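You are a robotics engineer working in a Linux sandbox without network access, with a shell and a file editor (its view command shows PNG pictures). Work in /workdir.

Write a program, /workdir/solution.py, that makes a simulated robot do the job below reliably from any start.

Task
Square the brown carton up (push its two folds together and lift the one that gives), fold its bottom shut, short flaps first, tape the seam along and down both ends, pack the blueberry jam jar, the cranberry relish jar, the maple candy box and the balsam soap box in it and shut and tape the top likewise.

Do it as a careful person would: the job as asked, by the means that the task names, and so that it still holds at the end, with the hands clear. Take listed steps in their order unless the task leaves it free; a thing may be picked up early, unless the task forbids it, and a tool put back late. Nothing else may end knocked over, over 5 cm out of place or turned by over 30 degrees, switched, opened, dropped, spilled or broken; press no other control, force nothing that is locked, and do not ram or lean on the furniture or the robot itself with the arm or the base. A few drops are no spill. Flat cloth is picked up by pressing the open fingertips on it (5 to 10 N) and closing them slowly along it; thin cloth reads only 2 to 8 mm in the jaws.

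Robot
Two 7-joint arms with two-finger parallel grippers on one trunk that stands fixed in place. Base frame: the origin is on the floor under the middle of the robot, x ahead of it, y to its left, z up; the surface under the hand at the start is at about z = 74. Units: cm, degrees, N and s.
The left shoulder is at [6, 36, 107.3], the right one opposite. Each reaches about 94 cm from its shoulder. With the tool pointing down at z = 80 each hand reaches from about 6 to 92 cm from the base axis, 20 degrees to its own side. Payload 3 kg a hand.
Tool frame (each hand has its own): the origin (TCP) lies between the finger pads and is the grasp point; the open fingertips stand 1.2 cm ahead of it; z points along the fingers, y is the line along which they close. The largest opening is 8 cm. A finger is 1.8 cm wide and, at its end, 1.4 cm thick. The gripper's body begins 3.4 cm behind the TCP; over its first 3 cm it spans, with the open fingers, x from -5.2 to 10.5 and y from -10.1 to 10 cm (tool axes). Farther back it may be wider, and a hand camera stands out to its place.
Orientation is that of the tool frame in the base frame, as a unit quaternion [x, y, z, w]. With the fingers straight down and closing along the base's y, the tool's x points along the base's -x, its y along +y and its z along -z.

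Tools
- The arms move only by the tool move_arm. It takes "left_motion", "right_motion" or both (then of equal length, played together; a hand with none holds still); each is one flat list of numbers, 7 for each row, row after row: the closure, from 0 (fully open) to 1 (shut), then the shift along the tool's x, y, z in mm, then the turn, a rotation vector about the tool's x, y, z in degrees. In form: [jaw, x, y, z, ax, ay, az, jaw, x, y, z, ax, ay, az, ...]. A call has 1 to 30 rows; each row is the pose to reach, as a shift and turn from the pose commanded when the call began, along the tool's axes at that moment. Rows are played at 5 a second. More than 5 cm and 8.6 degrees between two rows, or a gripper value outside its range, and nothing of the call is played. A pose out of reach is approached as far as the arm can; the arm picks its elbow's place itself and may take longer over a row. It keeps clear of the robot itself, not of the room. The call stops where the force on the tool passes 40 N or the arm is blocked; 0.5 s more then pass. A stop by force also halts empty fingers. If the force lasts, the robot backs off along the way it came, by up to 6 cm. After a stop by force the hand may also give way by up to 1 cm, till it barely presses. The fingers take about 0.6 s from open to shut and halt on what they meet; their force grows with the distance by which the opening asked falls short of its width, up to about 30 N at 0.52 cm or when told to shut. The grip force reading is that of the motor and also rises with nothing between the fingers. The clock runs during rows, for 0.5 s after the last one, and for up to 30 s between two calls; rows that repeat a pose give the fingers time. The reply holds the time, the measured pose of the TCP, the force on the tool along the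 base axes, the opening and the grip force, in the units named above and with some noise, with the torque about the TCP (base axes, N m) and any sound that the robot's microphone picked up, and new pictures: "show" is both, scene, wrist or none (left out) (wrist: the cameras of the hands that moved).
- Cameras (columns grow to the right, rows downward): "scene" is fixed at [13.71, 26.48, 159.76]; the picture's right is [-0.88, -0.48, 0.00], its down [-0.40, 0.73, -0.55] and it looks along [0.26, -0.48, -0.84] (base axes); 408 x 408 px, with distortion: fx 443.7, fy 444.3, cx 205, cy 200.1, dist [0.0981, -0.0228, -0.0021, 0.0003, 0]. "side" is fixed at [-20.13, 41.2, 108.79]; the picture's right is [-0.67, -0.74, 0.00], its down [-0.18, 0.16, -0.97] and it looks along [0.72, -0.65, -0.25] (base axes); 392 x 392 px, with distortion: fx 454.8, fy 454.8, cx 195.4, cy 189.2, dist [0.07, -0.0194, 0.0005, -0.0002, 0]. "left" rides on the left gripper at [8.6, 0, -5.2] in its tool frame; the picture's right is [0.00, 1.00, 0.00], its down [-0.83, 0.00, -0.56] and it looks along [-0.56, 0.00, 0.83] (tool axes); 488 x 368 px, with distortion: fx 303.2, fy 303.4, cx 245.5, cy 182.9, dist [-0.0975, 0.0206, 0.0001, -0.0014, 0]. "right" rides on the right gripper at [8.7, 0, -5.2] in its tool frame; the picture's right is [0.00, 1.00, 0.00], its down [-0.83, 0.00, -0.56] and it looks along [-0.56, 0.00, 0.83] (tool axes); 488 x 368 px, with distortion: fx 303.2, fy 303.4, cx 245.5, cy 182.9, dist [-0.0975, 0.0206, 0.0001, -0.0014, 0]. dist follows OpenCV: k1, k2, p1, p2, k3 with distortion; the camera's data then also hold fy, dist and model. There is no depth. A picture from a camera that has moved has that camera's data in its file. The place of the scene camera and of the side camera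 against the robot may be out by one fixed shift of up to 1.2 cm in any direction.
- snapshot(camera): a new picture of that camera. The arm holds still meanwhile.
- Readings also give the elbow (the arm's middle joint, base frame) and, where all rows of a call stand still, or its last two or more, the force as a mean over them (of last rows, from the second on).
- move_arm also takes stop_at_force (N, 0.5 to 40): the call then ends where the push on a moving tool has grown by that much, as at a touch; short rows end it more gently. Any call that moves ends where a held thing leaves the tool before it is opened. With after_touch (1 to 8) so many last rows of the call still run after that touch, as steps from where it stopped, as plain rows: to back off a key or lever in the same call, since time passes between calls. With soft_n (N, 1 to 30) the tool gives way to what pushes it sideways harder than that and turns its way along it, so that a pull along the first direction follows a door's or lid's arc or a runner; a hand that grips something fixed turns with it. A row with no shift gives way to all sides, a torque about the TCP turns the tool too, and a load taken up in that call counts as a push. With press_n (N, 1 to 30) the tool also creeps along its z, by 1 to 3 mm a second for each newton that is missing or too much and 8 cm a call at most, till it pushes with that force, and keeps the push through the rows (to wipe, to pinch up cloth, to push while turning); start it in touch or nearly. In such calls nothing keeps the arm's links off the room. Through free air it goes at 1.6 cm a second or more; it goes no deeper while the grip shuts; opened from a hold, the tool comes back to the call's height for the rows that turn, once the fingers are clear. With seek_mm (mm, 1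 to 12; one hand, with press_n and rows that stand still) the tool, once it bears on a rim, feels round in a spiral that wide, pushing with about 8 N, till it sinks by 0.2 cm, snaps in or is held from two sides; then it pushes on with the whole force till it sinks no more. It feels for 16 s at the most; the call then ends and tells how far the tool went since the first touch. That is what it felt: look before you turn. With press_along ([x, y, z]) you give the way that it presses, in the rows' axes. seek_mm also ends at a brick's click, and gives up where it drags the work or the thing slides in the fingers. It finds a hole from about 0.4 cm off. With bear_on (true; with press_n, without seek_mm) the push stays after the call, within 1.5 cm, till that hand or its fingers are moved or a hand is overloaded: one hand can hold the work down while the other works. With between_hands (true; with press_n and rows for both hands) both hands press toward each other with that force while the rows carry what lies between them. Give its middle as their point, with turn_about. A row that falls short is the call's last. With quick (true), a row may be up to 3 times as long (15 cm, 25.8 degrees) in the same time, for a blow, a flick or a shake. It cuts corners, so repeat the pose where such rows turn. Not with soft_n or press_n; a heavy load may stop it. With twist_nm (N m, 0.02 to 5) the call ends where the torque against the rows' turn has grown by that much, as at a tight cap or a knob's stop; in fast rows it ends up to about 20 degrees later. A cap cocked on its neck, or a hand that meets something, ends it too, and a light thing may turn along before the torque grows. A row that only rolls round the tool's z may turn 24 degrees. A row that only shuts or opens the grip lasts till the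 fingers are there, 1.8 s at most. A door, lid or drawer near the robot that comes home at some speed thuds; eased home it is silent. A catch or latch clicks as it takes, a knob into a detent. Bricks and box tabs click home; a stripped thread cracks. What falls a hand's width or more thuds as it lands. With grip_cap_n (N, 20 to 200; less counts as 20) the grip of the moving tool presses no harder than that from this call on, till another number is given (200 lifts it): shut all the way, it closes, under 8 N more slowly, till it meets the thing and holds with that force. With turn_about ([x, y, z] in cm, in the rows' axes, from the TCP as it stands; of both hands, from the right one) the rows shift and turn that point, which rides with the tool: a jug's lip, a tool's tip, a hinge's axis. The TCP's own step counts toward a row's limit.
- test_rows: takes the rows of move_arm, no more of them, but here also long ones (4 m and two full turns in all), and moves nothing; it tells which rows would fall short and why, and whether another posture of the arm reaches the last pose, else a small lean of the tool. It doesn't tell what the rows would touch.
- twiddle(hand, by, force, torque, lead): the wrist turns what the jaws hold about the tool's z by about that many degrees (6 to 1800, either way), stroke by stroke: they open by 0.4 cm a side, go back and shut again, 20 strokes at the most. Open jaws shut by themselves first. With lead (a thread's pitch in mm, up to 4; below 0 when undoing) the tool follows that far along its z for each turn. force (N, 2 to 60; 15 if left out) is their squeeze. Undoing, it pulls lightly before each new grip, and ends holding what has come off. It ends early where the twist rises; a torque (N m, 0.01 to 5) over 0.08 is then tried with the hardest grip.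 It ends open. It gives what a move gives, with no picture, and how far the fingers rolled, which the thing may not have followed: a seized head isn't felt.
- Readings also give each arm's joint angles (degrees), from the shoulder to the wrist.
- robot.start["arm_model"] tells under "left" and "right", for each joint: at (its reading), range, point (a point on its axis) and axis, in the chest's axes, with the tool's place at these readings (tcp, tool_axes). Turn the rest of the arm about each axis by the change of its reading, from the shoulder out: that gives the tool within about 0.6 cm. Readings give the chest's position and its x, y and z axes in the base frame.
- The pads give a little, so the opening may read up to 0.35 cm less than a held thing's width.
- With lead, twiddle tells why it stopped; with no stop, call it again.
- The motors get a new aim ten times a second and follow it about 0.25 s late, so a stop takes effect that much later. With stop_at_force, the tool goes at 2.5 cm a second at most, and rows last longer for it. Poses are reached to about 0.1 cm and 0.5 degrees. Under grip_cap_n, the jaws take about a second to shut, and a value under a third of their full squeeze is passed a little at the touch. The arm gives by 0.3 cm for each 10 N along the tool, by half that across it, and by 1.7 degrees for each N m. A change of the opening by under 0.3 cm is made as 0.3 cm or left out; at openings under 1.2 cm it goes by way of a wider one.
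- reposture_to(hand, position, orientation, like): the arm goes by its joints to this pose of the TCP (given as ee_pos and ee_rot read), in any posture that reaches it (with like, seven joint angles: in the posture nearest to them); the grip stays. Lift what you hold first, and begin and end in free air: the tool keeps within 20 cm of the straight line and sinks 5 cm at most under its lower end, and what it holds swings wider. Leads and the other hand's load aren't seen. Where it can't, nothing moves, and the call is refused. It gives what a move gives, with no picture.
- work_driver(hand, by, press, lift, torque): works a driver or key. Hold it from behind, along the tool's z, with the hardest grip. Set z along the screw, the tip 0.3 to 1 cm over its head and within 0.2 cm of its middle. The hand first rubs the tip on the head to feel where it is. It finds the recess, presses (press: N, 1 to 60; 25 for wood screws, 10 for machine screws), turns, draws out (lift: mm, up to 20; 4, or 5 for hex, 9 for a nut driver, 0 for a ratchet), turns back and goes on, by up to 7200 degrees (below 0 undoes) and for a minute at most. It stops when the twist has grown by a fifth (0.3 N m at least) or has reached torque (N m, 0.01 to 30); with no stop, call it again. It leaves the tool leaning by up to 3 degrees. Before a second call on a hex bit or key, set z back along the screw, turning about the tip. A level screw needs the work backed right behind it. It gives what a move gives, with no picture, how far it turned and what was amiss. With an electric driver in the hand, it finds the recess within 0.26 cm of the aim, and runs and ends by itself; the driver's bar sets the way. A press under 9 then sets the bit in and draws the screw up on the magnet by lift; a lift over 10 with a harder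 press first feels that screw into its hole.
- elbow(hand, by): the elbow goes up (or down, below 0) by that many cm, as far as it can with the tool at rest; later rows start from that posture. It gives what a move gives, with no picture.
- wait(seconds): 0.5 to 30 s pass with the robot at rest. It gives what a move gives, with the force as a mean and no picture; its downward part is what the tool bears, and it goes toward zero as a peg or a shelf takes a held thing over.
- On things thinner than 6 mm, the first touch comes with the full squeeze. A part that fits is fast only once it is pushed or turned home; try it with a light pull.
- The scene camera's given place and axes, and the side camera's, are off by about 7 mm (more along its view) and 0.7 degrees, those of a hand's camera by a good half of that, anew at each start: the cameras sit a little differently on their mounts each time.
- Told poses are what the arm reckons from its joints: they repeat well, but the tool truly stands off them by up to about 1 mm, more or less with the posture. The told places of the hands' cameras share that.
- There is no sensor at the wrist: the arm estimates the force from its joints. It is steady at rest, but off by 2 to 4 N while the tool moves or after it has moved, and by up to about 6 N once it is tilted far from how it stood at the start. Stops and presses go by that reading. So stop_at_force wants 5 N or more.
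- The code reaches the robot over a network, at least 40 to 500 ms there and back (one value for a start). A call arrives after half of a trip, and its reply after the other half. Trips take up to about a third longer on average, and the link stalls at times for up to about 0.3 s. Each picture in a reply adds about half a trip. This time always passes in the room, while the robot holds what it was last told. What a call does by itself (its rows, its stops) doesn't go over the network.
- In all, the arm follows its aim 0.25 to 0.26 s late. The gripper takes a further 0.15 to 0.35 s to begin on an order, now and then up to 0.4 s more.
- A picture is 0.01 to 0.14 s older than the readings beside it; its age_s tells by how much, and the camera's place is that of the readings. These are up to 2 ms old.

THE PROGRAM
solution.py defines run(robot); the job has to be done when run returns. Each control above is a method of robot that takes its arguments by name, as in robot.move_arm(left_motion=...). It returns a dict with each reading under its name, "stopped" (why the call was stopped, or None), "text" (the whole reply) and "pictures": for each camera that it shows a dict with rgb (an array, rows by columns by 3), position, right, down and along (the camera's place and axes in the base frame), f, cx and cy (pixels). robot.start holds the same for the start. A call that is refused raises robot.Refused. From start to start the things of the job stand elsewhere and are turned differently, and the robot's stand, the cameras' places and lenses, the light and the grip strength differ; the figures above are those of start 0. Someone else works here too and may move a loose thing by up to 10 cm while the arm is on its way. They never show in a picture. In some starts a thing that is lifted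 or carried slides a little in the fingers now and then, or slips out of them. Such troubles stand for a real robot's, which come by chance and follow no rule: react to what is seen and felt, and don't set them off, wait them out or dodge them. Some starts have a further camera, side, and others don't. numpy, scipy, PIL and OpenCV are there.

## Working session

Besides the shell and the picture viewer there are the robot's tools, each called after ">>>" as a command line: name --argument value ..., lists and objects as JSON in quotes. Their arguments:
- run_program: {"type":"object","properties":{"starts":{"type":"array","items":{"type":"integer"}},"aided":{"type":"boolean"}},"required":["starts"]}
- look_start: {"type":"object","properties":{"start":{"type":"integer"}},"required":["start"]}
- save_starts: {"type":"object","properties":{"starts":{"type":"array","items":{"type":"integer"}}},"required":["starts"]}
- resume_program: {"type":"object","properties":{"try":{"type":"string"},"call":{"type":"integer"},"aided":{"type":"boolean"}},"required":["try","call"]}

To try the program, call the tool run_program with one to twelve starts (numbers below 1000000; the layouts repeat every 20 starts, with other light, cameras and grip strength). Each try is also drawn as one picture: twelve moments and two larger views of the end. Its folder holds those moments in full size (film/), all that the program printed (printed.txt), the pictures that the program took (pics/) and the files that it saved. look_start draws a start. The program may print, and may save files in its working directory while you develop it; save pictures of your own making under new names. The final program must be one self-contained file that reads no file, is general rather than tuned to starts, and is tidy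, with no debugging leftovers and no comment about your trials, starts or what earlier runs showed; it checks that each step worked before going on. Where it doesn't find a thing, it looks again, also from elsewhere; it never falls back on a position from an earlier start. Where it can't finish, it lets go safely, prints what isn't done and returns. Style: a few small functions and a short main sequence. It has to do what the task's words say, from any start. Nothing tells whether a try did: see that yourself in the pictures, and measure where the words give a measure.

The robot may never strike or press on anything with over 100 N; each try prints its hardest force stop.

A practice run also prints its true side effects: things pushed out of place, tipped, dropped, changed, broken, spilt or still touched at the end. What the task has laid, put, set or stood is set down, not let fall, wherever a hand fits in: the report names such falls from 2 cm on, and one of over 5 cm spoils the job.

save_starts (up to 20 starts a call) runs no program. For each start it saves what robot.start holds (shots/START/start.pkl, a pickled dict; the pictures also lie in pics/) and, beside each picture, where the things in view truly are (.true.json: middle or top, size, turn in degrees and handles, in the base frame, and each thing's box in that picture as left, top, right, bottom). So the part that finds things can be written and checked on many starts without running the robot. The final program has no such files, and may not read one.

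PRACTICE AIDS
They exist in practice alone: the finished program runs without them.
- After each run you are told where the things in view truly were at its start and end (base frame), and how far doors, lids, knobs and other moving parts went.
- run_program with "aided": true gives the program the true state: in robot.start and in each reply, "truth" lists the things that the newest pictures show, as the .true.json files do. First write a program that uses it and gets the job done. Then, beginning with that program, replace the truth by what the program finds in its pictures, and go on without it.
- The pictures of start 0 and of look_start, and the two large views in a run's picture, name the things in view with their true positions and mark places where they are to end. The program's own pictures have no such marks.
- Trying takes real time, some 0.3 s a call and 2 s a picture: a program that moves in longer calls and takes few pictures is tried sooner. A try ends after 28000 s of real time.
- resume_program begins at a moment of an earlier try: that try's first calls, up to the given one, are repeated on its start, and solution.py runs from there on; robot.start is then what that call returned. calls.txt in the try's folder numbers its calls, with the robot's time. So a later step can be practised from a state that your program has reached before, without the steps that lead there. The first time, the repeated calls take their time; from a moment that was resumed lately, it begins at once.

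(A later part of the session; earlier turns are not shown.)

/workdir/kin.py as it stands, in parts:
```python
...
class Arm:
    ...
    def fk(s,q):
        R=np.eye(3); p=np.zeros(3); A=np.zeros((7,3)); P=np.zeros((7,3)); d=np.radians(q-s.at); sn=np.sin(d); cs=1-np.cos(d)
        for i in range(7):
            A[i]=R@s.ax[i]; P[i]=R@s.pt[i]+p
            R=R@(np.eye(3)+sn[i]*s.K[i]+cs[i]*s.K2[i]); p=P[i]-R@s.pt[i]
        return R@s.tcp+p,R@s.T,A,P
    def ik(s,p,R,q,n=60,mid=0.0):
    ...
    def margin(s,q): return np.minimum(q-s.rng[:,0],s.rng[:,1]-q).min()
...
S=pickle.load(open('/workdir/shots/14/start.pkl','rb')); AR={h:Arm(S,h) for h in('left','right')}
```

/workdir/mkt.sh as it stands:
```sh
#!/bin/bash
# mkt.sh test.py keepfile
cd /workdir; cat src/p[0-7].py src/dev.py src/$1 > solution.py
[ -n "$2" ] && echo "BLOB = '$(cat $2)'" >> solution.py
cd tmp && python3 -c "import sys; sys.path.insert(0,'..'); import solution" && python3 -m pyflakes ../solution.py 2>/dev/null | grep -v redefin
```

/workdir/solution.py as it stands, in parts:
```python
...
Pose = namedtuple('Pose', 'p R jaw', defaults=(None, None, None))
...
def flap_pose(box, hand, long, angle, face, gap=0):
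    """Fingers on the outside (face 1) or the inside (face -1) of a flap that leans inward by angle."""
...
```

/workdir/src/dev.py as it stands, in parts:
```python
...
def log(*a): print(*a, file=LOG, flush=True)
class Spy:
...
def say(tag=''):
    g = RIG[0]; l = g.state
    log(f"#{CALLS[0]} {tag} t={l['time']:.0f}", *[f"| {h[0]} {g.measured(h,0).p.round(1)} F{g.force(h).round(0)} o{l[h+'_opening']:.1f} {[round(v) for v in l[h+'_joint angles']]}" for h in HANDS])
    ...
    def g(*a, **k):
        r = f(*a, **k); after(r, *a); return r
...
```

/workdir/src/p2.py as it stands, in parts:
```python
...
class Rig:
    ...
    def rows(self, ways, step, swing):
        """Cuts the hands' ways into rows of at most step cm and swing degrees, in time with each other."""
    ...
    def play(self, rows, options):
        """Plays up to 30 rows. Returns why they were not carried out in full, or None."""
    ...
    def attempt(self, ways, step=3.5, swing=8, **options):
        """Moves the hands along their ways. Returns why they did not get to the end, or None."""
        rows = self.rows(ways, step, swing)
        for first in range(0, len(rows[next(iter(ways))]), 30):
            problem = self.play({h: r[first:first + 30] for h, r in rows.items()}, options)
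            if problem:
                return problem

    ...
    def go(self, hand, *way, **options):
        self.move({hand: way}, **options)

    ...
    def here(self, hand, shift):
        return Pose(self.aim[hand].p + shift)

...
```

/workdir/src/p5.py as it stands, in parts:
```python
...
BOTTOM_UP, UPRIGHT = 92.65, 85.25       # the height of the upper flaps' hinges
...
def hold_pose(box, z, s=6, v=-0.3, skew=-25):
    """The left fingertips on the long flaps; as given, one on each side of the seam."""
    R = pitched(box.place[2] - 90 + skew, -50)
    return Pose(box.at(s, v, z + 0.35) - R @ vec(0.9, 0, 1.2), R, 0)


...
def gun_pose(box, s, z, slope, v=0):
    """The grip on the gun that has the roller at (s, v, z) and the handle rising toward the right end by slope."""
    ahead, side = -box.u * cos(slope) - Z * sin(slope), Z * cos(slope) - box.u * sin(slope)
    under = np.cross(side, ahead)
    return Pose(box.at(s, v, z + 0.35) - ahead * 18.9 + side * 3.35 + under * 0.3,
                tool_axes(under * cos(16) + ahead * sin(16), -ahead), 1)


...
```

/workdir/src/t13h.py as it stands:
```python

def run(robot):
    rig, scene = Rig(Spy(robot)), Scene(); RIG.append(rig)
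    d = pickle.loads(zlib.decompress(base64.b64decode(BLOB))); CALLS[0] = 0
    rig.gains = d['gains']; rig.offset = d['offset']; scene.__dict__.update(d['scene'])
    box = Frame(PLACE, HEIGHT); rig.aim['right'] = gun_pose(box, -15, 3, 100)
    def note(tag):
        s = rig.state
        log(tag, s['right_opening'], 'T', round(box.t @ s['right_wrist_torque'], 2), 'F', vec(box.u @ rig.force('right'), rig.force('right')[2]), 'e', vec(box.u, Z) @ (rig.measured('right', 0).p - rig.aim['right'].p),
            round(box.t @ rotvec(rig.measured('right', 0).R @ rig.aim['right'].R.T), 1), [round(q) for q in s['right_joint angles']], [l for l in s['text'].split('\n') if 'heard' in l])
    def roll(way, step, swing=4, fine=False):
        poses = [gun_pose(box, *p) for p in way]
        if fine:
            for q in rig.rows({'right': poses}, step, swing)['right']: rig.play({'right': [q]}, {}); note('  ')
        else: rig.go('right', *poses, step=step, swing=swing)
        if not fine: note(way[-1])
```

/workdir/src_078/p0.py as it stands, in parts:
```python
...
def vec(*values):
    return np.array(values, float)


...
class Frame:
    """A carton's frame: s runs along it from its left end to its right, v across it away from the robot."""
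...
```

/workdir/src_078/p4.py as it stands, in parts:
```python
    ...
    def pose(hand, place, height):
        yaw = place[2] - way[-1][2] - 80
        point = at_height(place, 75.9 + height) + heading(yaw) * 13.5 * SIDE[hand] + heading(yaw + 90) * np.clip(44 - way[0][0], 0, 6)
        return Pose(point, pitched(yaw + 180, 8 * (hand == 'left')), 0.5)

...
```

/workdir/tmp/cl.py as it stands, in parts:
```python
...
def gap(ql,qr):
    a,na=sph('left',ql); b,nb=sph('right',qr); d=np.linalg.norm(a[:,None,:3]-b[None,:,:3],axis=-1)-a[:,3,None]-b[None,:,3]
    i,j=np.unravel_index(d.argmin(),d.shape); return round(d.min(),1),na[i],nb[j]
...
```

```bash
cd /workdir/tmp; cat ../bk.py | head -40; cat > cl6.py <<'E'
from cl import *
from kin import AR
def family(h,pose,q0):
    a=AR[h]; q,e=a.ik(pose.p,pose.R,q0); out=[q]
    for sg in (1,-1):
        qq=q.copy(); prev=None
        for k in range(40):
            p0,R0,A,P=a.fk(qq); J=np.vstack([np.cross(A,p0-P).T,20*A.T]); n=np.linalg.svd(J)[2][-1]
            n=n*(sg*np.sign(n[2]) if prev is None else np.sign(n@prev)); prev=n
            qq,e=a.ik(pose.p,pose.R,qq+8*n)
            if e>0.1 or a.margin(qq)<1: break
            out=out+[qq] if sg>0 else [qq]+out
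    return out
print(AR['left'].rng.T)
for place,z in (((42.4,-24.9,-107),92.65),((46.3,-24.5,-117),85.25)):
    box=S.Frame(S.vec(*place,0),z)
    L=family('left',S.hold_pose(box,0),[35,44,28,98,-120,22,113]); Rr=family('right',S.gun_pose(box,-13.3,-4.5,128),[1,45,31,78,29,120,72])
    ql,_=ik('left',S.hold_pose(box,0),[35,44,28,98,-120,22,113]); qr,_=ik('right',S.gun_pose(box,-13.3,-4.5,128),[1,45,31,78,29,120,72])
    print(place)
    for q in L[::2]: print(' L',q.round(),gap(q,qr),AR['left'].fk(q)[3][3].round())
    for q in Rr[::2]: print(' R',q.round(),gap(ql,q),AR['right'].fk(q)[3][3].round())
E
python3 cl6.py
```

```text
import numpy as np,pickle
from scipy.spatial.transform import Rotation as Rot
exec(open('/workdir/lib0.py').read().split('class Rig')[0])
sn=lambda d:np.sin(np.radians(d)); cs=lambda d:np.cos(np.radians(d))
def hd(yaw): return V(cs(yaw),sn(yaw),0)
class BArm:
    def __init__(s,start,h):
        m=start['arm_model'][h]; c=np.array(start['chest position']); s.h=h
        s.at=np.array(m['at']); s.ax=np.array([unit(a) for a in m['axis']]); s.pt=np.array(m['point'])+c
        s.lo,s.hi=np.array(m['range']).T; s.tcp=np.array(m['tcp'])+c; s.T=np.array(m['tool_axes']).T
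        s.K=[np.cross(np.eye(3),a) for a in s.ax]
    def fk(s,q):
        n=len(q); R=np.tile(np.eye(3),(n,1,1)); p=np.zeros((n,3)); A=np.zeros((n,7,3)); P=A.copy(); d=np.radians(q-s.at)[:,:,None,None]
        for i,K in enumerate(s.K):
            A[:,i]=R@s.ax[i]; P[:,i]=R@s.pt[i]+p
            R=R@(np.eye(3)+np.sin(d[:,i])*K+(1-np.cos(d[:,i]))*(K@K)); p=P[:,i]-R@s.pt[i]
        return R@s.tcp+p,R@s.T,A,P
    def ik(s,p,R,q,n=40,mid=0.3):
        for it in range(n+1):
            p0,R0,A,P=s.fk(q)
            e=np.c_[p-p0,20*Rot.from_matrix(R@R0.transpose(0,2,1)).as_rotvec()]
            if it==n: break
            Jt=np.concatenate([np.cross(A,p0[:,None]-P),20*A],2); J=Jt.transpose(0,2,1); Ji=Jt@np.linalg.inv(J@Jt+0.3*np.eye(6))
            dq=(Ji@e[:,:,None])[:,:,0]
            if it<n-3:
                g=-mid*3*((2*q-s.lo-s.hi)/(s.hi-s.lo))**7; dq+=g-(Ji@(J@g[:,:,None]))[:,:,0]
            dq*=np.minimum(1,0.4/np.maximum(np.abs(dq).max(1,keepdims=True),1e-9))
            q=np.clip(q+np.degrees(dq),s.lo,s.hi)
        return q,np.linalg.norm(e,axis=1),P
    def paths(s,path,n=60,k0=0,q0=None):
        """returns Q (m,len,7), P (m,len,7,3), margin for postures that follow the path"""
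        q=s.lo+(0.1+0.8*np.random.default_rng(0).random((n,7)))*(s.hi-s.lo); q[:,0]*=0.6
        if q0 is not None: q=np.array([q0],float)
        q,e,P=s.ik(*path[k0][:2],q,30); q=q[e<0.2]
        if not len(q): return None
        Q=np.zeros((len(q),len(path),7)); PP=np.zeros((len(q),len(path),7,3)); ok=np.ones(len(q),bool)
        for idx in(range(k0,len(path)),range(k0,-1,-1)):
            x=q
            for i in idx:
                x0=x; x,e,P=s.ik(*path[i][:2],x,6,0.1); ok&=(e<0.3)&(np.abs(x-x0).max(1)<45); Q[:,i]=x; PP[:,i]=P
[[-164.  -99. -164.    6. -164.  -33. -209.]
 [ 164.   99.  164.  174.  164.  179.  119.]]
(42.4, -24.9, -107)
 L [118.  60. -57.  99.  88.   8. -31.] (np.float64(4.3), 'h8', 'elb1.0') [ -2.   7. 119.]
 L [113.  54. -49. 100.  79.   2. -29.] (np.float64(4.3), 'h8', 'elb1.0') [  1.   7. 122.]
 L [108.  50. -43. 101.  69.  -3. -23.] (np.float64(4.3), 'h8', 'elb1.0') [  3.   8. 123.]
 L [105.  47. -39. 104.  57.  -5. -14.] (np.float64(4.3), 'h8', 'elb1.0') [  4.   8. 124.]
 L [103.  46. -38. 106.  45.  -7.  -4.] (np.float64(4.3), 'h8', 'elb1.0') [  5.   8. 125.]
 L [103.  45. -38. 108.  33.  -8.   6.] (np.float64(4.3), 'h8', 'elb1.0') [  5.   9. 125.]
 L [102.  44. -40. 109.  22.  -8.  17.] (np.float64(4.3), 'h8', 'elb1.0') [  6.   9. 126.]
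 L [102.  44. -41. 110.  10.  -8.  28.] (np.float64(4.3), 'h8', 'elb1.0') [  6.   9. 126.]
 L [101.  43. -43. 110.  -2.  -9.  39.] (np.float64(4.3), 'h8', 'elb1.0') [  6.   9. 126.]
 L [101.  43. -44. 110. -13.  -8.  50.] (np.float64(4.3), 'h8', 'elb1.0') [  7.   9. 126.]
 L [100.  43. -45. 109. -25.  -8.  60.] (np.float64(4.3), 'h8', 'elb1.0') [  7.  10. 126.]
 L [ 99.  43. -46. 107. -37.  -8.  71.] (np.float64(4.3), 'h8', 'elb1.0') [  8.  10. 127.]
 L [ 97.  42. -45. 105. -49.  -7.  81.] (np.float64(4.3), 'h8', 'elb1.0') [  9.  10. 127.]
 L [ 94.  41. -42. 103. -60.  -5.  91.] (np.float64(4.3), 'h8', 'elb1.0') [ 10.  10. 127.]
 L [ 90.  39. -37. 101. -71.  -2.  99.] (np.float64(3.3), 'fore1.0', 'fore0.2') [ 11.  11. 128.]
 L [ 83.  36. -28. 100. -80.   2. 103.] (np.float64(2.6), 'fore1.0', 'fore0.2') [ 13.  12. 128.]
 L [ 74.  34. -17.  99. -86.   7. 105.] (np.float64(2.3), 'fore1.0', 'fore0.2') [ 15.  13. 129.]
 L [ 65.  33.  -6.  99. -91.  11. 105.] (np.float64(2.3), 'fore1.0', 'fore0.2') [ 17.  14. 129.]
 L [ 56.  33.   5.  99. -95.  16. 105.] (np.float64(2.4), 'fore1.0', 'fore0.2') [ 19.  16. 129.]
 L [ 46.  34.  17.  99. -99.  20. 104.] (np.float64(2.5), 'fore1.0', 'fore0.2') [ 21.  17. 129.]
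 L [  37.   36.   28.  100. -102.   25.  102.] (np.float64(2.7), 'fore1.0', 'fore0.2') [ 23.  18. 128.]
 L [  29.   40.   39.  100. -106.   30.  100.] (np.float64(3.0), 'fore1.0', 'fore0.2') [ 26.  19. 128.]
 L [  21.   45.   50.  101. -110.   36.   98.] (np.float64(3.4), 'fore1.0', 'fore0.2') [ 28.  21. 126.]
 L [  14.   51.   60.  102. -115.   43.   95.] (np.float64(3.9), 'fore1.0', 'fore0.2') [ 31.  22. 124.]
 L [   9.   59.   68.  103. -120.   50.   91.] (np.float64(4.3), 'h8', 'elb1.0') [ 33.  24. 121.]
 L [   6.   69.   76.  104. -125.   57.   87.] (np.float64(4.3), 'h8', 'elb1.0') [ 35.  25. 117.]
 L [   3.   79.   82.  105. -131.   64.   82.] (np.float64(4.3), 'h8', 'elb1.0') [ 37.  26. 113.]
 L [   2.   89.   88.  106. -138.   70.   76.] (np.float64(4.3), 'h8', 'elb1.0') [ 37.  27. 108.]
 R [  57.   97. -105.   63.  158.  176.   95.] (np.float64(-8.3), 'fore1.0', 'fore0.2') [ 30. -14. 106.]
 R [  58.   94. -102.   62.  146.  174.   87.] (np.float64(-9.1), 'fore1.0', 'fore0.2') [ 30. -13. 107.]
 R [ 58.  90. -97.  60. 133. 172.  80.] (np.float64(-9.5), 'fore1.0', 'fore0.2') [ 30. -13. 109.]
 R [ 58.  85. -91.  58. 121. 169.  74.] (np.float64(-9.1), 'fore1.0', 'fore0.2') [ 30. -14. 110.]
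 R [ 57.  80. -83.  57. 109. 165.  71.] (np.float64(-8.3), 'fore1.0', 'fore0.2') [ 30. -14. 112.]
 R [ 56.  75. -74.  56.  98. 160.  69.] (np.float64(-7.2), 'fore1.0', 'fore0.2') [ 30. -15. 113.]
 R [ 54.  70. -64.  56.  88. 156.  69.] (np.float64(-6.0), 'fore1.0', 'fore0.2') [ 30. -15. 115.]
 R [ 51.  65. -53.  56.  79. 151.  70.] (np.float64(-4.8), 'fore1.0', 'fore0.2') [ 31. -16. 116.]
 R [ 47.  61. -42.  57.  70. 146.  71.] (np.float64(-3.7), 'fore1.0', 'fore0.2') [ 31. -18. 117.]
 R [ 42.  57. -31.  58.  62. 142.  73.] (np.float64(-2.5), 'fore1.0', 'fore0.2') [ 32. -19. 118.]
 R [ 36.  55. -19.  59.  55. 138.  76.] (np.float64(-1.4), 'fore1.0', 'fore0.2') [ 32. -20. 119.]
 R [ 29.  53.  -7.  60.  49. 134.  79.] (np.float64(-0.3), 'fore1.0', 'fore0.2') [ 33. -22. 120.]
 R [ 22.  53.   5.  61.  42. 131.  82.] (np.float64(0.7), 'fore1.0', 'fore0.2') [ 34. -24. 120.]
 R [ 16.  54.  17.  62.  36. 128.  86.] (np.float64(1.7), 'fore1.0', 'fore0.2') [ 34. -26. 120.]
 R [  9.  56.  29.  63.  29. 125.  90.] (np.float64(2.8), 'fore1.0', 'fore0.2') [ 35. -27. 119.]
 R [  3.  59.  40.  63.  22. 122.  94.] (np.float64(3.7), 'fore1.0', 'fore0.2') [ 36. -29. 118.]
 R [ -3.  64.  52.  64.  15. 121.  99.] (np.float64(4.6), 'fore1.0', 'fore0.2') [ 37. -31. 117.]
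 R [ -7.  70.  62.  64.   8. 119. 105.] (np.float64(4.3), 'h6', 'elb1.0') [ 38. -33. 115.]
 R [-10.  77.  72.  64.  -0. 119. 111.] (np.float64(3.4), 'h6', 'elb1.0') [ 38. -34. 112.]
 R [-12.  84.  82.  64.  -8. 119. 117.] (np.float64(1.9), 'h5', 'elb1.0') [ 39. -34. 109.]
(46.3, -24.5, -117)
 L [  46.   45.   11.   90. -122.    8.  118.] (np.float64(-1.3), 'fore1.0', 'fore0.2') [ 24.  15. 124.]
 L [  38.   46.   22.   92. -122.   13.  111.] (np.float64(-0.7), 'h7', 'elb1.0') [ 26.  16. 124.]
 L [  30.   49.   32.   93. -122.   18.  105.] (np.float64(-0.7), 'h7', 'elb1.0') [ 29.  18. 123.]
 L [  22.   53.   43.   95. -124.   24.   99.] (np.float64(-0.7), 'h7', 'elb1.0') [ 31.  20. 121.]
 L [  15.   59.   52.   96. -126.   30.   93.] (np.float64(-0.7), 'h7', 'elb1.0') [ 33.  22. 119.]
 L [   9.   67.   61.   98. -129.   36.   87.] (np.float64(-0.7), 'h7', 'elb1.0') [ 35.  24. 116.]
 L [   4.   75.   69.   99. -133.   42.   80.] (np.float64(-0.7), 'h7', 'elb1.0') [ 37.  26. 113.]
 L [   1.   85.   75.  100. -137.   49.   74.] (np.float64(-0.7), 'h7', 'elb1.0') [ 38.  28. 108.]
 L [  -1.   95.   82.  102. -142.   55.   67.] (np.float64(-0.7), 'h7', 'elb1.0') [ 38.  29. 103.]
 R [ 12.  91.  62.  13.   1. 135. 106.] (np.float64(-5.4), 'h7', 'elb1.0') [ 35. -22. 103.]
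```

```bash
cd /workdir/tmp; cat > cl7.py <<'E'
from cl import *
for place,z in (((42.4,-24.9,-107),92.65),((41.5,-23.5,-112),85.25),((46,-30.5,-114),92.65),((46.3,-24.5,-117),85.25),((46.3,-28,-115),85.25),((42.4,-24,-100),92.65),((42.4,-24,-100),85.25)):
    box=S.Frame(S.vec(*place,0),z); out=[]
    ql,e1=ik('left',S.hold_pose(box,0),[35,44,28,98,-120,22,113]); o=[]
    for p in ((-13.5,-5.1,115),(-14.5,-5.1,125),(-13.3,-4.2,117),(-11.8,-4.2,121),(-11.7,-4.2,125),(-11.6,-4.2,128),(-11.6,-3.6,128)):
        q,e=ik('right',S.gun_pose(box,*p),[1,45,31,78,29,120,72]); g=gap(ql,q); o.append('%.1f'%g[0])
    print(place,z,*o,g[1:],q.round(0)[[1,3,5,6]])
E
python3 cl7.py; cat ../src/p6.py
```

```text
(42.4, -24.9, -107) 92.65 6.4 2.7 6.2 5.9 4.9 4.2 4.4 ('fore1.0', 'fore0.3') [ 52.  67. 125.  88.]
(41.5, -23.5, -112) 85.25 8.3 4.6 8.2 7.8 6.7 5.8 6.0 ('fore1.0', 'fore0.3') [ 58.  67. 117.  86.]
(46, -30.5, -114) 92.65 5.6 -0.2 5.1 4.8 3.2 2.0 2.1 ('h8', 'elb1.0') [ 58.  56. 130.  90.]
(46.3, -24.5, -117) 85.25 6.1 -7.4 5.7 5.3 3.6 1.7 2.0 ('fore1.0', 'fore0.2') [ 73.  39. 128.  94.]
(46.3, -28, -115) 85.25 6.8 -0.2 6.6 6.1 4.6 3.2 3.5 ('fore1.0', 'fore0.2') [ 67.  49. 127.  88.]
(42.4, -24, -100) 92.65 5.1 1.3 4.9 4.6 3.7 2.8 3.0 ('fore1.0', 'fore0.2') [ 52.  68. 126.  87.]
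(42.4, -24, -100) 85.25 6.4 2.6 6.3 5.9 4.9 4.1 4.3 ('fore1.0', 'fore0.3') [ 58.  68. 122.  82.]

# ---------------------------------------------------------------- turning the carton over and packing it

CLAMP_POSTURE = {'left': (-10, 56, 56, 111, 46, 30, -126), 'right': (54, 45, -80, 158, 94, 109, -168)}
# The goods in their order, each with the side or the end of the carton that it goes to.
GOODS = {'blueberry jam jar': -1, 'cranberry relish jar': 1, 'maple candy box': 1, 'balsam soap box': -1}
FLAPS = np.r_[oblong(37.8, 14.4, UPRIGHT + 0.6), oblong(21.7, 31, UPRIGHT + 0.6)]
SPREAD = Shape(FLAPS[(abs(FLAPS[:, :2]) > (12, 8.5)).any(1)], 'warm', 'not warm')      # the top flaps level


def clamp_pose(box, hand, roll, tilt, z, gap):
    """A level hand against an end wall, rolled about the carton's length."""
    inward, camera = -SIDE[hand] * box.u, turn(box.u, -roll) @ -Z
    R = tool_axes(inward * cos(tilt) + camera * sin(tilt), camera)
    edge = -0.9 * np.sign(tilt)
    return Pose(at_height(box.place, z) - inward * (11.35 + gap) + camera * edge - R @ vec(edge, 0, 1.2), R, 0.2)


def turn_over(rig, scene):
    """Rolls the carton onto its taped bottom between the two hands, and sets it where the left hand reaches into it."""
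    def follow(way, **options):
        rig.both(lambda h: [clamp_pose(box, h, *point) for point in way], **options)

    def clamped():
        return (rig.force('right') - rig.force('left')) @ box.u > 10

    for _ in range(3):
        box = find_box(rig, scene, BOTTOM_UP)
        rig.rest(*HANDS)
        for h in HANDS:
            rig.swing(h, clamp_pose(box, h, 0, 25, 100, 7), CLAMP_POSTURE[h])
        follow([(0, 25, 100, 7), (0, 9, 84.8, 2)], step=2)
        follow([(0, 9, 84.8, -0.6)] * 2, step=0.5)
        if clamped():
            break
        follow([(0, 9, 84.8, 2), (0, 25, 100, 7)])
        rig.rest(*HANDS)
    else:
        raise Trouble('the hands get no hold on the carton')
    follow([(0, 6, 91, -0.6)], step=1)
    scene.carton = vec(scene.work[0], -24, scene.work[2], 0)
    box = Frame(scene.carton, UPRIGHT)
    follow([(0, 6, 91, -0.6)], step=1, swing=2)
    follow([(roll, 6 - roll / 15, 91, -0.6) for roll in range(10, 181, 10)], swing=6)
    follow([(180, -9, 83.2, -0.6)], step=1)
    if not clamped():
        raise Trouble('the carton has left the hands')
    follow([(180, -9, 82, -0.6), (180, -9, 82, 0.6), (180, -9, 83, 2.5)], step=0.5)
    follow([(180, -25, 100, 7)], step=2.5)
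    rig.rest(*HANDS)
    find_box(rig, scene, UPRIGHT, outline(UPRIGHT + 7.5))


def bend_out(rig, box, long):
    """Bends a pair of top flaps out and far down, so that they spring back to about level."""
    def inside(hand, up):
        return raised(flap_pose(box, hand, long, 0, -1, 1.2), up)

    rig.both(lambda h: [inside(h, 0)._replace(p=box.at(15 * SIDE[h], 9 * SIDE[h] * long, 14))])
    rig.both(lambda h: [Pose(box.at(2 * SIDE[h], 7 * SIDE[h], 11))] * long + [inside(h, 3.5), inside(h, 0)])
    if not sweep(rig, box, long, -1, range(0, -161, -10)):
        sweep(rig, box, long, -1, range(-160, -69, 10), step=1.5)
    rig.both(lambda h: [rig.here(h, Z * 10)])


def open_top(rig, scene):
    """Spreads the four top flaps, so that a hand can dip into the carton."""
    for _ in range(3):
        box = Frame(scene.carton, UPRIGHT)
        bend_out(rig, box, False)
        bend_out(rig, box, True)
        rig.rest(*HANDS)
        box = find_box(rig, scene, UPRIGHT, SPREAD, good=0.3)
        if min(covered(rig.seen, box, s, v, 0.5) for s, v in ((16, -2), (-16, -2), (0, 13), (0, -13))) > 0.5:
            return
    raise Trouble('the top flaps do not stay open')


def packed_pose(box, name):
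    """Where the hand lets go of one of the goods: the jars stand in the middle, the boxes lie at the ends."""
    side = GOODS[name]
    if 'jar' in name:
        return Pose(box.at(0, 3.5 * side, -5.2), pitched(box.place[2] + 90 * side, 18), 0.15)
    return Pose(box.at(6.2 * side, 1.1, -4.5), turn(box.t, -15 * side) @ pitched(box.place[2] - 90, 10), 0.28)


def put_in(rig, scene, name):
    take(rig, scene, name, to_pack=True)
    grasp, goal = scene.grasp, packed_pose(Frame(scene.carton, UPRIGHT), name)
    between = Pose(at_height((grasp.p + goal.p) / 2, 95), pitched(100, 18))
    way = [Pose(at_height(grasp.p, 95), grasp.R), between, Pose(at_height(goal.p, 95), goal.R)]
    carry(rig, scene, *way, Pose(at_height(goal.p, 91.5)))
    if lower(rig, scene, goal) > 1.5:
        take_back(rig, scene, *way[::-1])
    release(rig, scene, goal)
    rig.go('left', raised(between, 4))


def looks(view, box, name):
    """The colours at the place in the carton that one of the goods goes to."""
    spot = (0, 3.4 * GOODS[name], -5) if 'jar' in name else (7 * GOODS[name], 0, -7.5)
    return view.sample(view.tint, patch(box, *spot))


def pack(rig, scene):
    """Puts the goods in, each till it shows at its place."""
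    box = Frame(scene.carton, UPRIGHT)
    for name in GOODS:
        empty = looks(rig.seen, box, name)
        for _ in range(5):
            rig.rest('right')
            try:
                put_in(rig, scene, name)
            except Slip as slip:
                print(slip)
            rig.rest('left')
            box = find_box(rig, scene, UPRIGHT, SPREAD, good=0.3)
            DEV('looks', abs(looks(rig.seen, box, name) - empty).sum(-1).mean())
            if abs(looks(rig.seen, box, name) - empty).sum(-1).mean() > 0.035:
                break
        else:
            raise Trouble(f'the {name} does not show in the carton')
        del scene.places[name]


def overlap(scene):
    """How far the carton stands in the way of a hand that lays the gun in its own place."""
    return 0 if scene.gun_home is None else scene.gun_home[1] + 25 - scene.carton[1]


def seal_top(rig, scene):
    seal(rig, scene, UPRIGHT, -90, work_zone(scene.carton) if overlap(scene) > 2 else cells_under(scene.carton, -13, 13, 9.5))


def put_gun_back(rig, scene):
    """Where the carton stands on the gun's own place, pushes it to the left and lays the gun there."""
    def push(by, up=0):
        R = turn(box.u, -18) @ pitched(box.place[2] + 180, 40)
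        return Pose(box.at(12.8 - by, 0, up - 3), R, 0.3)

    if scene.gun_home is not None:
        box = Frame(scene.carton, UPRIGHT)
        distance = max(0, overlap(scene))
        rig.go('right', push(-2, 14), push(-2))
        rig.go('right', push(distance), push(distance - 2), step=1)
        rig.go('right', push(distance - 3, 14))
        scene.carton = np.r_[box.at(-distance, 0)[:2], box.place[2:]]
        find_box(rig, scene, UPRIGHT)
        again(return_gun, rig, scene, cells_under(scene.carton, -13, 13, 9.5))
    laid = scene.places[GUN]
    scene.inspect(rig, GUN)
    rig.rest(*HANDS)
    if scene.gun_home is not None or norm((scene.places[GUN] - laid)[:2]) > 4 or abs(wrap(scene.places[GUN][2] - laid[2])) > 25:
        raise Trouble(f'the {GUN} does not lie in its place')
```

```bash
cd /workdir; cp src/t13h.py src/t16.py; cat >> src/t16.py <<'E'
    for d in (0, 0.5, -0.25, 0.25):
        log('--- d', d)
        def fine(way, step):
            for s, *p in way: roll([(round(s + d, 2), *p)] * 2, step)
        roll([(-14.5, -1, 108), (-13.3 + d, -4.2, 117)], 1.5)
        for s, slope in ((-11.9, 117), (-11.85, 120), (-11.8, 123), (-11.7, 126)):
            rig.heard = ''
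            fine([(s, -4.2, slope)], 0.4)
            if 'rip' in rig.heard: break
        fine([(-11.4, -3, 116), (-11.05, -1.9, 107), (-10.7, -0.8, 96)], 0.6)
        roll([(s + d, *p) for s, *p in [(-10.45, 0, 85), (-10.3, 0.6, 76), (-10.2, 1.1, 70), (-10.1, 1.5, 70), (-9.8, 1.5, 70), (-9.5, 0.55, 70), (-8.8, 0.5, 72)]], 0.45)
        roll([(-10, 8, 70), (-15, 6, 100), (-15, 3, 100)], 1.5)
PLACE, HEIGHT = vec(42.37, -24.9, -107.15, 0), BOTTOM_UP
E
./mkt.sh t16.py runs/081_start120/keep_3.txt
```

```text
(no output)
```

>>> resume_program --try "081_start120" --call 166

```text
start 120: the program ran to its end; ended at 504 s after 36 calls; force stops 0; side effects: gift carton back bottom is still touched; gift carton front bottom is still touched; gift gun is still touched; picture: runs/085_start120/film.png
truly, at the start (base frame, cm): brown carton middle [43.0, -19.0, 74.2], turned -90.0 degrees; blueberry jam jar middle [52.2, -3.2, 76.8], turned -174.0 degrees; brown carton inside top [38.0, -19.0, 81.8], turned -90.0 degrees; cranberry relish jar middle [48.5, 9.6, 76.8], turned 71.0 degrees; maple candy box middle [40.1, 0.4, 75.5], turned -177.0 degrees; balsam soap box middle [35.4, 9.4, 75.5], turned -167.0 degrees; brown carton back wall middle [43.0, -34.0, 75.1], turned to 178.0 degrees (shut 90.0, open 0.0); brown carton back top flap middle [52.4, -34.0, 75.1], turned to 0.0 degrees (shut 90.0, open 0.0); brown carton right wall middle [43.0, -37.5, 74.4], turned to 2.0 degrees (shut 90.0, open 0.0); brown carton right top flap middle [52.0, -37.5, 74.4], turned to -0.0 degrees (shut 90.0, open 0.0); brown carton back bottom flap middle [33.6, -34.0, 75.1], turned to 0.0 degrees (shut 90.0, open 0.0); brown carton right bottom flap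 middle [34.0, -37.5, 74.4], turned to -0.0 degrees (shut 90.0, open 0.0); brown carton front top flap middle [52.4, -19.0, 74.2], turned to 0.0 degrees (shut 90.0, open 0.0); brown carton left wall middle [43.0, -15.5, 74.8], turned to 2.0 degrees (shut 90.0, open 0.0); brown carton left top flap middle [52.0, -15.5, 74.8], turned to 0.0 degrees (shut 90.0, open 0.0); brown carton front bottom flap middle [33.6, -19.0, 74.2], turned to 0.0 degrees (shut 90.0, open 0.0)
truly, at the end (base frame, cm): brown carton middle [34.8, -22.9, 87.1], turned -108.0 degrees; brown carton inside top [42.1, -25.2, 92.1], turned -108.0 degrees; maple candy box middle [49.0, 15.2, 75.5], turned -177.0 degrees; balsam soap box middle [35.3, 9.6, 75.5], turned -167.0 degrees; brown carton right bottom flap middle [39.8, -31.9, 92.2], turned to 92.3 degrees (shut 90.0, open 0.0); brown carton front bottom flap middle [38.5, -24.0, 92.7], turned to 90.4 degrees (shut 90.0, open 0.0); red tape gun middle [49.2, -3.5, 108.7], turned -105.0 degrees; brown carton back bottom flap middle [46.0, -25.8, 92.7], turned to 90.4 degrees (shut 90.0, open 0.0); brown carton right wall middle [38.8, -35.6, 87.1], turned to 92.3 degrees (shut 90.0, open 0.0); brown carton back wall middle [49.6, -26.9, 87.1], turned to 87.7 degrees (shut 90.0, open 0.0); brown carton right top flap middle [38.8, -35.6, 78.2], turned to -0.1 degrees (shut 90.0, open 0.0); brown carton front top flap middle [34.8, -22.9, 77.8], turned to 0.1 degrees (shut 90.0, open 0.0); brown carton back top flap middle [49.6, -26.9, 77.8], turned to 1.0 degrees (shut 90.0, open 0.0); carton leaflet middle [77.8, -26.7, 87.3], turned -92.0 degrees
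truly, parts that move: brown carton back wall turns from 90 (shut) to 0 (open) degrees: 178 at the start, 87.6 to 178 on the way, 87.7 at the end; brown carton back top flap turns from 90 (shut) to 0 (open) degrees: 0 at the start, 0 to 1 on the way, 1 at the end; brown carton right wall turns from 90 (shut) to 0 (open) degrees: 2 at the start, 2 to 92.4 on the way, 92.3 at the end; brown carton right top flap turns from 90 (shut) to 0 (open) degrees: -0 at the start, -0.1 to -0 on the way, -0.1 at the end; brown carton back bottom flap turns from 90 (shut) to 0 (open) degrees: 0 at the start, 0 to 90.4 on the way, 90.4 at the end; brown carton right bottom flap turns from 90 (shut) to 0 (open) degrees: -0 at the start, -0 to 92.3 on the way, 92.3 at the end; brown carton front top flap turns from 90 (shut) to 0 (open) degrees: 0 at the start, 0 to 0.2 on the way, 0.1 at the end; brown carton left wall turns from 90 (shut) to 0 (open) degrees: 2 at the start, 2 to 92.4 on the way, 92.3 at the end
```

```bash
cd /workdir; grep -v "^  !" runs/085_start120/log.txt | sed 's/ e \[.*\] \[/ [/' | cut -c1-120
```

```text
--- d 0
(-13.3, -4.2, 117) 2.21 T 0.17 F [ 3.27 -1.8 ] []
(-11.9, -4.2, 117) 2.21 T 0.56 F [-0.82 -2.1 ] []
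(-11.85, -4.2, 120) 2.21 T 0.57 F [-3.22 -0.8 ] []
(-11.8, -4.2, 123) 2.24 T 0.5 F [-0.58 -2.1 ] []
(-11.7, -4.2, 126) 2.24 T 0.54 F [-1.14 -2.2 ] ['heard: rip']
(-11.4, -3, 116) 2.26 T 0.42 F [-1.85 -3.4 ] []
(-11.05, -1.9, 107) 2.31 T 0.59 F [-1.71 -4.6 ] []
(-10.7, -0.8, 96) 2.34 T 0.5 F [-2.58 -3.4 ] []
(-8.8, 0.5, 72) 2.21 T 0.24 F [-0.42 10.9 ] ['heard: rip, rip']
(-15, 3, 100) 2.21 T -0.09 F [0.76 1.5 ] []
--- d 0.5
(-12.8, -4.2, 117) 2.21 T 0.12 F [ 2.38 -0.5 ] ['heard: snap']
(-11.4, -4.2, 117) 2.29 T 0.58 F [-3.07 -2.1 ] ['heard: rip']
(-10.9, -3, 116) 2.34 T 0.63 F [-1.82 -3.2 ] []
(-10.55, -1.9, 107) 2.37 T 0.5 F [-1.33 -2.2 ] ['heard: rip']
(-10.2, -0.8, 96) 2.39 T 0.51 F [-2.65 -3.2 ] ['heard: rip']
(-8.3, 0.5, 72) 2.21 T 0.46 F [ 0.75 15.6 ] ['heard: rip']
(-15, 3, 100) 2.21 T -0.07 F [ 1.83 -1.5 ] ['heard: rip']
--- d -0.25
(-13.55, -4.2, 117) 2.21 T 0.1 F [ 2.63 -1.1 ] ['heard: snap']
(-12.15, -4.2, 117) 2.21 T 0.32 F [-1.29 -3.3 ] []
(-12.1, -4.2, 120) 2.21 T 0.46 F [0.17 0.  ] []
(-12.05, -4.2, 123) 2.21 T 0.55 F [-1.78 -1.3 ] []
(-11.95, -4.2, 126) 2.24 T 0.56 F [-0.76 -1.7 ] ['heard: rip']
(-11.65, -3, 116) 2.26 T 0.56 F [-0.95 -3.2 ] []
(-11.3, -1.9, 107) 2.29 T 0.56 F [-1.5 -3.1] []
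(-10.95, -0.8, 96) 2.31 T 0.51 F [-2.04 -2.7 ] []
(-9.05, 0.5, 72) 2.24 T 0.4 F [ 2.09 17.9 ] ['heard: rip']
(-15, 3, 100) 2.21 T -0.05 F [ 1.62 -0.8 ] []
--- d 0.25
(-13.05, -4.2, 117) 2.21 T 0.12 F [ 2.79 -2.1 ] ['heard: snap']
(-11.65, -4.2, 117) 2.26 T 0.46 F [-3.21 -3.2 ] []
(-11.6, -4.2, 120) 2.26 T 0.47 F [-1.24 -0.9 ] []
(-11.55, -4.2, 123) 2.29 T 0.66 F [ 1.42 -1.4 ] ['heard: rip']
(-11.15, -3, 116) 2.31 T 0.51 F [-1.6 -5.2] []
(-10.8, -1.9, 107) 2.34 T 0.6 F [-1.4 -3.9] []
(-10.45, -0.8, 96) 2.37 T 0.71 F [-1.31 -2.7 ] []
(-8.55, 0.5, 72) 2.24 T 0.32 F [ 3.04 22.9 ] ['heard: rip, rip']
(-15, 3, 100) 2.21 T -0.08 F [1.65 0.8 ] []
```

```bash
cd /workdir; tail -14 runs/081_start304/log.txt | cut -c1-330; echo; tail -12 runs/081_start319/log.txt | cut -c1-330; grep -h "hold \[" runs/081_start304/log.txt; grep -h "locate" runs/081_start304/log.txt | tail -12 | cut -c1-70
```

```text
    ~385 t=1047.9 tape gun rel [-4.69  1.13  0.88] z 92 tilt 90 o 2.42 g 40.1 F [ -4.9 -10.   -0.5] T [ 0.6  -0.3   1.32]
    roll (10, -4.5, 25) 2.42 40.1 T -1.43 F [11.07 -0.5 ] e [ 0.4  -0.02]
  !386 move_arm in ['roll', 'carry'] heard: snap
    roll (20, -4, 35) 2.42 40.1 T -0.3 F [ 3.08 -4.7 ] e [0.04 0.06]
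    ~387 t=1053.8 tape gun rel [-4.69  1.59  0.9 ] z 108 tilt 89 o 2.22 g 39.9 F [-1.3 -2.1 -3.2] T [-0.08 -0.2   0.35]
    roll (24, 3, 70, 8) 2.22 39.9 T -0.31 F [ 2.42 -3.2 ] e [-0.06  0.02]
#397 locate [  42.12  -23.52 -110.07    0.  ] 0.98 babo=90 bato=90 bawa=88 frbo=90 frto=90 lebo=90 leto=95 ribo=90 rito=94 tilt 90 ([42.2, -23.9, 74.8], -110.0)
    contrast [0.41 0.44 0.43 0.43 0.44 0.43 0.42 0.4  0.39 0.4  0.41]
    contrast [0.35 0.34 0.33 0.32]
    contrast [0.37 0.37 0.36 0.35]
#405 locate [  42.13  -23.59 -110.1     0.  ] 0.99 babo=90 bato=90 bawa=88 frbo=90 frto=90 lebo=90 leto=95 ribo=90 rito=94 tilt 90 ([42.2, -23.9, 74.8], -110.0)
  !410 move_arm in ['lay_tape', 'fold_long'] stopped in row 4 (left hand): the force on the tool passed its limit at 40 N (the readings are from after the stop)
STOP stopped in row 4 (left hand): the force on the tool passed its limit at 40 N (the readings are from after the stop); the commanded pose is now the measured one ['run:1462', 'seal_top:1323', 'seal:1182', 'again:736', 'lay_tape:1120', 'g:1425', 'fold_long:1089', 'go:287', 'move:284']
#410 END t=1109 | l [ 39.5 -28.9  87.1] F[ 1. -2.  2.] o8.0 [39, 42, 25, 100, -118, 25, 114] | r [ 47.7 -21.9  89.5] F[-1. -2.  1.] o8.0 [18, 17, -7, 124, 22, 76, 17]

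    roll (20, -4, 35) 2.28 32.5 T -0.4 F [-0.32 -4.9 ] e [ 0.01 -0.1 ]
    ~354 t=819.4 tape gun rel [-4.27  1.68  0.89] z 107 tilt 89 o 2.21 g 31.6 F [-0.4 -0.5 -5.3] T [ 0.22 -0.24  0.23]
    roll (24, 3, 70, 8) 2.21 31.6 T -0.29 F [ 0.62 -5.3 ] e [ 0.05 -0.03]
#364 locate [  41.45  -23.7  -112.6     0.  ] 0.79 babo=90 bato=90 bawa=88 frbo=90 frto=90 lebo=90 leto=91 ribo=90 rito=96 tilt 90 ([41.6, -24.0, 74.8], -113.0)
    contrast [0.44 0.44 0.44 0.45 0.46 0.46 0.45 0.45 0.45 0.45 0.39]
    contrast [0.33 0.33 0.33 0.33]
    contrast [0.24 0.31 0.29 0.28]
#372 locate [  41.48  -23.69 -112.29    0.  ] 0.79 babo=90 bato=90 bawa=88 frbo=90 frto=90 lebo=90 leto=91 ribo=90 rito=96 tilt 90 ([41.6, -24.0, 74.8], -113.0)
      lim 376 left j7=115 fold_long
  !377 move_arm in ['lay_tape', 'fold_long'] stopped in row 4 (left hand): the force on the tool passed its limit at 40 N (the readings are from after the stop)
STOP stopped in row 4 (left hand): the force on the tool passed its limit at 40 N (the readings are from after the stop); the commanded pose is now the measured one ['run:1462', 'seal_top:1323', 'seal:1182', 'again:736', 'lay_tape:1120', 'g:1425', 'fold_long:1089', 'go:287', 'move:284']
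#377 END t=865 | l [ 38.6 -28.8  87. ] F[-1.  0.  2.] o8.0 [37, 42, 28, 101, -121, 25, 115] | r [ 47.  -22.   89.2] F[-1. -1.  0.] o8.0 [18, 16, -8, 125, 24, 75, 18]
#118 hold [-0.3 -3.2 19.4]
#140 hold [ 0.  -2.1 21.3]
#308 hold [-1.5 -2.7 20.8]
#330 hold [-0.1 -3.8 20.8]
#360 hold [-1.1 -3.1 17.3]
#382 hold [ 0.4 -3.2 21.4]
#181 locate [  41.91  -23.83 -110.27    0.  ] 0.99 babo=90 bawa=88 frb
#196 locate [  41.95  -23.53 -111.39    0.  ] 0.78 babo=90 bato=-87 ba
#215 locate [  41.95  -23.5  -111.33    0.  ] 0.78 babo=90 bato=-87 ba
#235 locate [  41.92  -23.46 -111.31    0.  ] 0.77 babo=90 bato=-87 ba
#261 locate [  41.96  -23.47 -111.39    0.  ] 0.78 babo=90 bato=-87 ba
#281 locate [  42.04  -23.37 -111.03    0.  ] 0.79 babo=90 bato=-87 ba
#310 locate [  41.82  -23.7  -110.44    0.  ] 0.59 babo=90 bato=90 baw
#345 locate [  42.04  -23.6  -110.42    0.  ] 0.98 babo=90 bato=90 baw
#353 locate [  42.05  -23.58 -110.49    0.  ] 0.98 babo=90 bato=90 baw
#362 locate [  41.97  -23.56 -109.89    0.  ] 0.59 babo=90 bato=90 baw
#397 locate [  42.12  -23.52 -110.07    0.  ] 0.98 babo=90 bato=90 baw
#405 locate [  42.13  -23.59 -110.1     0.  ] 0.99 babo=90 bato=90 baw
```

```bash
cd /workdir/tmp; cat > cl8.py <<'E'
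from cl import *
ql=[39, 42, 25, 100, -118, 25, 114]; qr=[18, 17, -7, 124, 22, 76, 17]
box=S.Frame(S.vec(42.13,-23.59,-110.1,0),85.25)
p,R,A,P=BA['right'].fk(np.array([qr],float)); print(p,P[0].round(0)); print(BA['left'].fk(np.array([ql],float))[3][0].round(0))
print(S.flap_pose(box,'right',True,96,1).p, S.hold_pose(box,-0.4).p)
for up in (-2,0,1,2,4,6):
    q,e=ik('right',S.Pose(p[0]+S.Z*up+box.t*up*.5,R[0]),qr); print(up,gap(ql,q))
E
python3 cl8.py; sed -n 1085,1091p ../runs/081_start304/solution.py 2>/dev/null; ls ../runs/081_start304; sed -n 404,414p ../runs/081_start304/calls.txt
```

```text
[[ 47.3  -21.53  89.33]] [[  6. -36. 107.]
 [  6. -36. 107.]
 [ 15. -33. 138.]
 [ 23. -32. 135.]
 [ 53. -27. 111.]
 [ 53. -27. 111.]
 [ 53. -24.  97.]]
[[  6.  36. 107.]
 [  6.  36. 107.]
 [ 22.  23. 131.]
 [ 25.  16. 126.]
 [ 35. -14. 103.]
 [ 35. -14. 103.]
 [ 34. -23.  93.]]
[ 46.85 -21.43  86.69] [ 39.55 -28.88  86.66]
-2 (np.float64(1.1), 'h3', 'h4')
0 (np.float64(3.3), 'h3', 'h4')
1 (np.float64(3.8), 'fore1.0', 'h4')
2 (np.float64(4.1), 'fore1.0', 'h4')
4 (np.float64(5.0), 'fore1.0', 'h4')
6 (np.float64(6.2), 'fore1.0', 'h4')
        rig.both(lambda h: [rig.here(h, box.t * SIDE[h] * 2 + Z), rig.here(h, box.t * SIDE[h] * 4 + Z * 8)])
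        rig.rest(*HANDS)
        return False
    rig.go('left', rig.here('left', Z * 3), hold_pose(box, 2.5, v=-1), hold_pose(box, -0.4), step=1, swing=6)
    rig.go('right', rig.here('right', Z * 3 + box.t), rig.here('right', Z * 12 + box.t * 6), step=2)
    hold_down(rig, box)
    return True
calls.txt
film
film.png
keep_0.txt
keep_1.txt
keep_2.txt
keep_3.txt
keep_4.txt
keep_5.txt
keep_6.txt
keep_7.txt
log.txt
pics
printed.txt
solution.py
404 1092.7 s move_arm
405 1093.1 s snapshot
406 1097.6 s move_arm
407 1100.8 s move_arm
408 1103.4 s move_arm
409 1107.1 s move_arm
410 1108.8 s move_arm
411 1111.3 s move_arm
412 1112.7 s move_arm
413 1115.8 s reposture_to
414 1118.8 s reposture_to
```

```bash
cd /workdir; cp src/t13h.py src/t17.py; cat >> src/t17.py <<'E'
    rig.aim['right'] = flap_pose(box, 'right', True, 96, 1); rig.aim['left'] = hold_pose(box, -0.4); home = rig.aim['right']
    say('begin'); rig.robot.snapshot(camera='scene')
    for way in ([rig.here('right', Z * 2 + box.t * 3), rig.here('right', Z * 11 + box.t * 7)], [rig.here('right', Z * 3 + box.t), rig.here('right', Z * 12 + box.t * 6)]):
        for k, q in enumerate(rig.rows({'right': way}, 1, 8)['right']):
            why = rig.play({'right': [q]}, {}); say(str(why)[:30])
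            if k == 3: rig.robot.snapshot(camera='scene')
            if why: return
        rig.go('right', way[0], home, step=1); say('back')
    why = rig.attempt({'right': way}, step=2); say(str(why)[:30])
PLACE, HEIGHT = vec(42.13, -23.59, -110.1, 0), UPRIGHT
E
./mkt.sh t17.py runs/081_start304/keep_7.txt
```

```text
(no output)
```

>>> resume_program --try "081_start304" --call 409

```text
start 304: the program ran to its end; ended at 1153 s after 35 calls; force stops 0; side effects: gift carton back top is still touched; gift carton front top is still touched; picture: runs/086_start304/film.png
truly, at the start (base frame, cm): brown carton middle [40.5, -11.3, 74.2], turned -101.0 degrees; blueberry jam jar middle [51.6, 14.1, 76.8], turned 64.0 degrees; brown carton inside top [35.6, -10.3, 81.8], turned -101.0 degrees; cranberry relish jar middle [51.6, 25.6, 76.8], turned -179.0 degrees; maple candy box middle [40.8, 9.9, 75.5], turned 135.0 degrees; balsam soap box middle [36.6, 19.6, 75.5], turned -4.0 degrees; carton leaflet middle [72.4, -17.2, 87.3], turned -97.0 degrees; brown carton left top flap middle [50.0, -9.5, 74.8], turned to 0.0 degrees (shut 90.0, open 0.0); brown carton front top flap middle [49.7, -13.0, 74.2], turned to 0.0 degrees (shut 90.0, open 0.0); brown carton back top flap middle [46.9, -27.7, 75.1], turned to 0.0 degrees (shut 90.0, open 0.0); brown carton left wall middle [41.1, -7.8, 74.8], turned to 2.0 degrees (shut 90.0, open 0.0); brown carton right top flap middle [45.9, -31.1, 74.4], turned to -0.0 degrees (shut 90.0, open 0.0); brown carton back wall middle [37.7, -26.0, 75.1], turned to 178.0 degrees (shut 90.0, open 0.0); brown carton right wall middle [37.0, -29.5, 74.4], turned to 2.0 degrees (shut 90.0, open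 0.0); brown carton left bottom flap middle [32.3, -6.1, 74.8], turned to 0.0 degrees (shut 90.0, open 0.0); brown carton front bottom flap middle [31.3, -9.5, 74.2], turned to 0.0 degrees (shut 90.0, open 0.0)
truly, at the end (base frame, cm): brown carton middle [49.9, -26.5, 79.7], turned -110.0 degrees; blueberry jam jar middle [39.1, -22.1, 77.1], turned 169.0 degrees; brown carton inside top [42.7, -23.9, 74.8], turned -110.0 degrees; cranberry relish jar middle [45.7, -24.9, 77.1], turned 93.0 degrees; maple candy box middle [39.0, -29.6, 76.2], turned -14.0 degrees; balsam soap box middle [44.5, -16.7, 76.2], turned -27.0 degrees; brown carton right top flap middle [40.5, -30.6, 84.7], turned to 93.8 degrees (shut 90.0, open 0.0); brown carton back top flap middle [39.3, -22.0, 85.3], turned to 90.4 degrees (shut 90.0, open 0.0); brown carton front top flap middle [46.4, -25.2, 85.3], turned to 90.4 degrees (shut 90.0, open 0.0); brown carton right wall middle [39.0, -34.2, 79.7], turned to 92.2 degrees (shut 90.0, open 0.0); brown carton back wall middle [35.7, -20.8, 79.7], turned to 87.8 degrees (shut 90.0, open 0.0); brown carton right bottom flap middle [40.5, -30.6, 74.5], turned to 89.7 degrees (shut 90.0, open 0.0); brown carton left top flap middle [45.2, -16.6, 84.6], turned to 95.1 degrees (shut 90.0, open 0.0); brown carton back bottom flap middle [39.3, -22.0, 74.2], turned to 90.0 degrees (shut 90.0, open 0.0); brown carton front bottom flap middle [46.4, -25.2, 74.2], turned to 90.0 degrees (shut 90.0, open 0.0); brown carton left bottom flap middle [45.1, -16.6, 74.5], turned to 89.7 degrees (shut 90.0, open 0.0)
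truly, parts that move: brown carton left top flap turns from 90 (shut) to 0 (open) degrees: 0 at the start, -160.5 to 157.5 on the way, 95.1 at the end; brown carton front top flap turns from 90 (shut) to 0 (open) degrees: 0 at the start, -159.1 to 90.4 on the way, 90.4 at the end; brown carton back top flap turns from 90 (shut) to 0 (open) degrees: 0 at the start, -162.5 to 90.5 on the way, 90.4 at the end; brown carton left wall turns from 90 (shut) to 0 (open) degrees: 2 at the start, 2 to 135 on the way, 92.2 at the end; brown carton right top flap turns from 90 (shut) to 0 (open) degrees: -0 at the start, -161.1 to 156.7 on the way, 93.8 at the end; brown carton back wall turns from 90 (shut) to 0 (open) degrees: 178 at the start, 45 to 178 on the way, 87.8 at the end; brown carton right wall turns from 90 (shut) to 0 (open) degrees: 2 at the start, 2 to 135 on the way, 92.2 at the end; brown carton left bottom flap turns from 90 (shut) to 0 (open) degrees: 0 at the start, 0 to 159.4 on the way, 89.7 at the end
```

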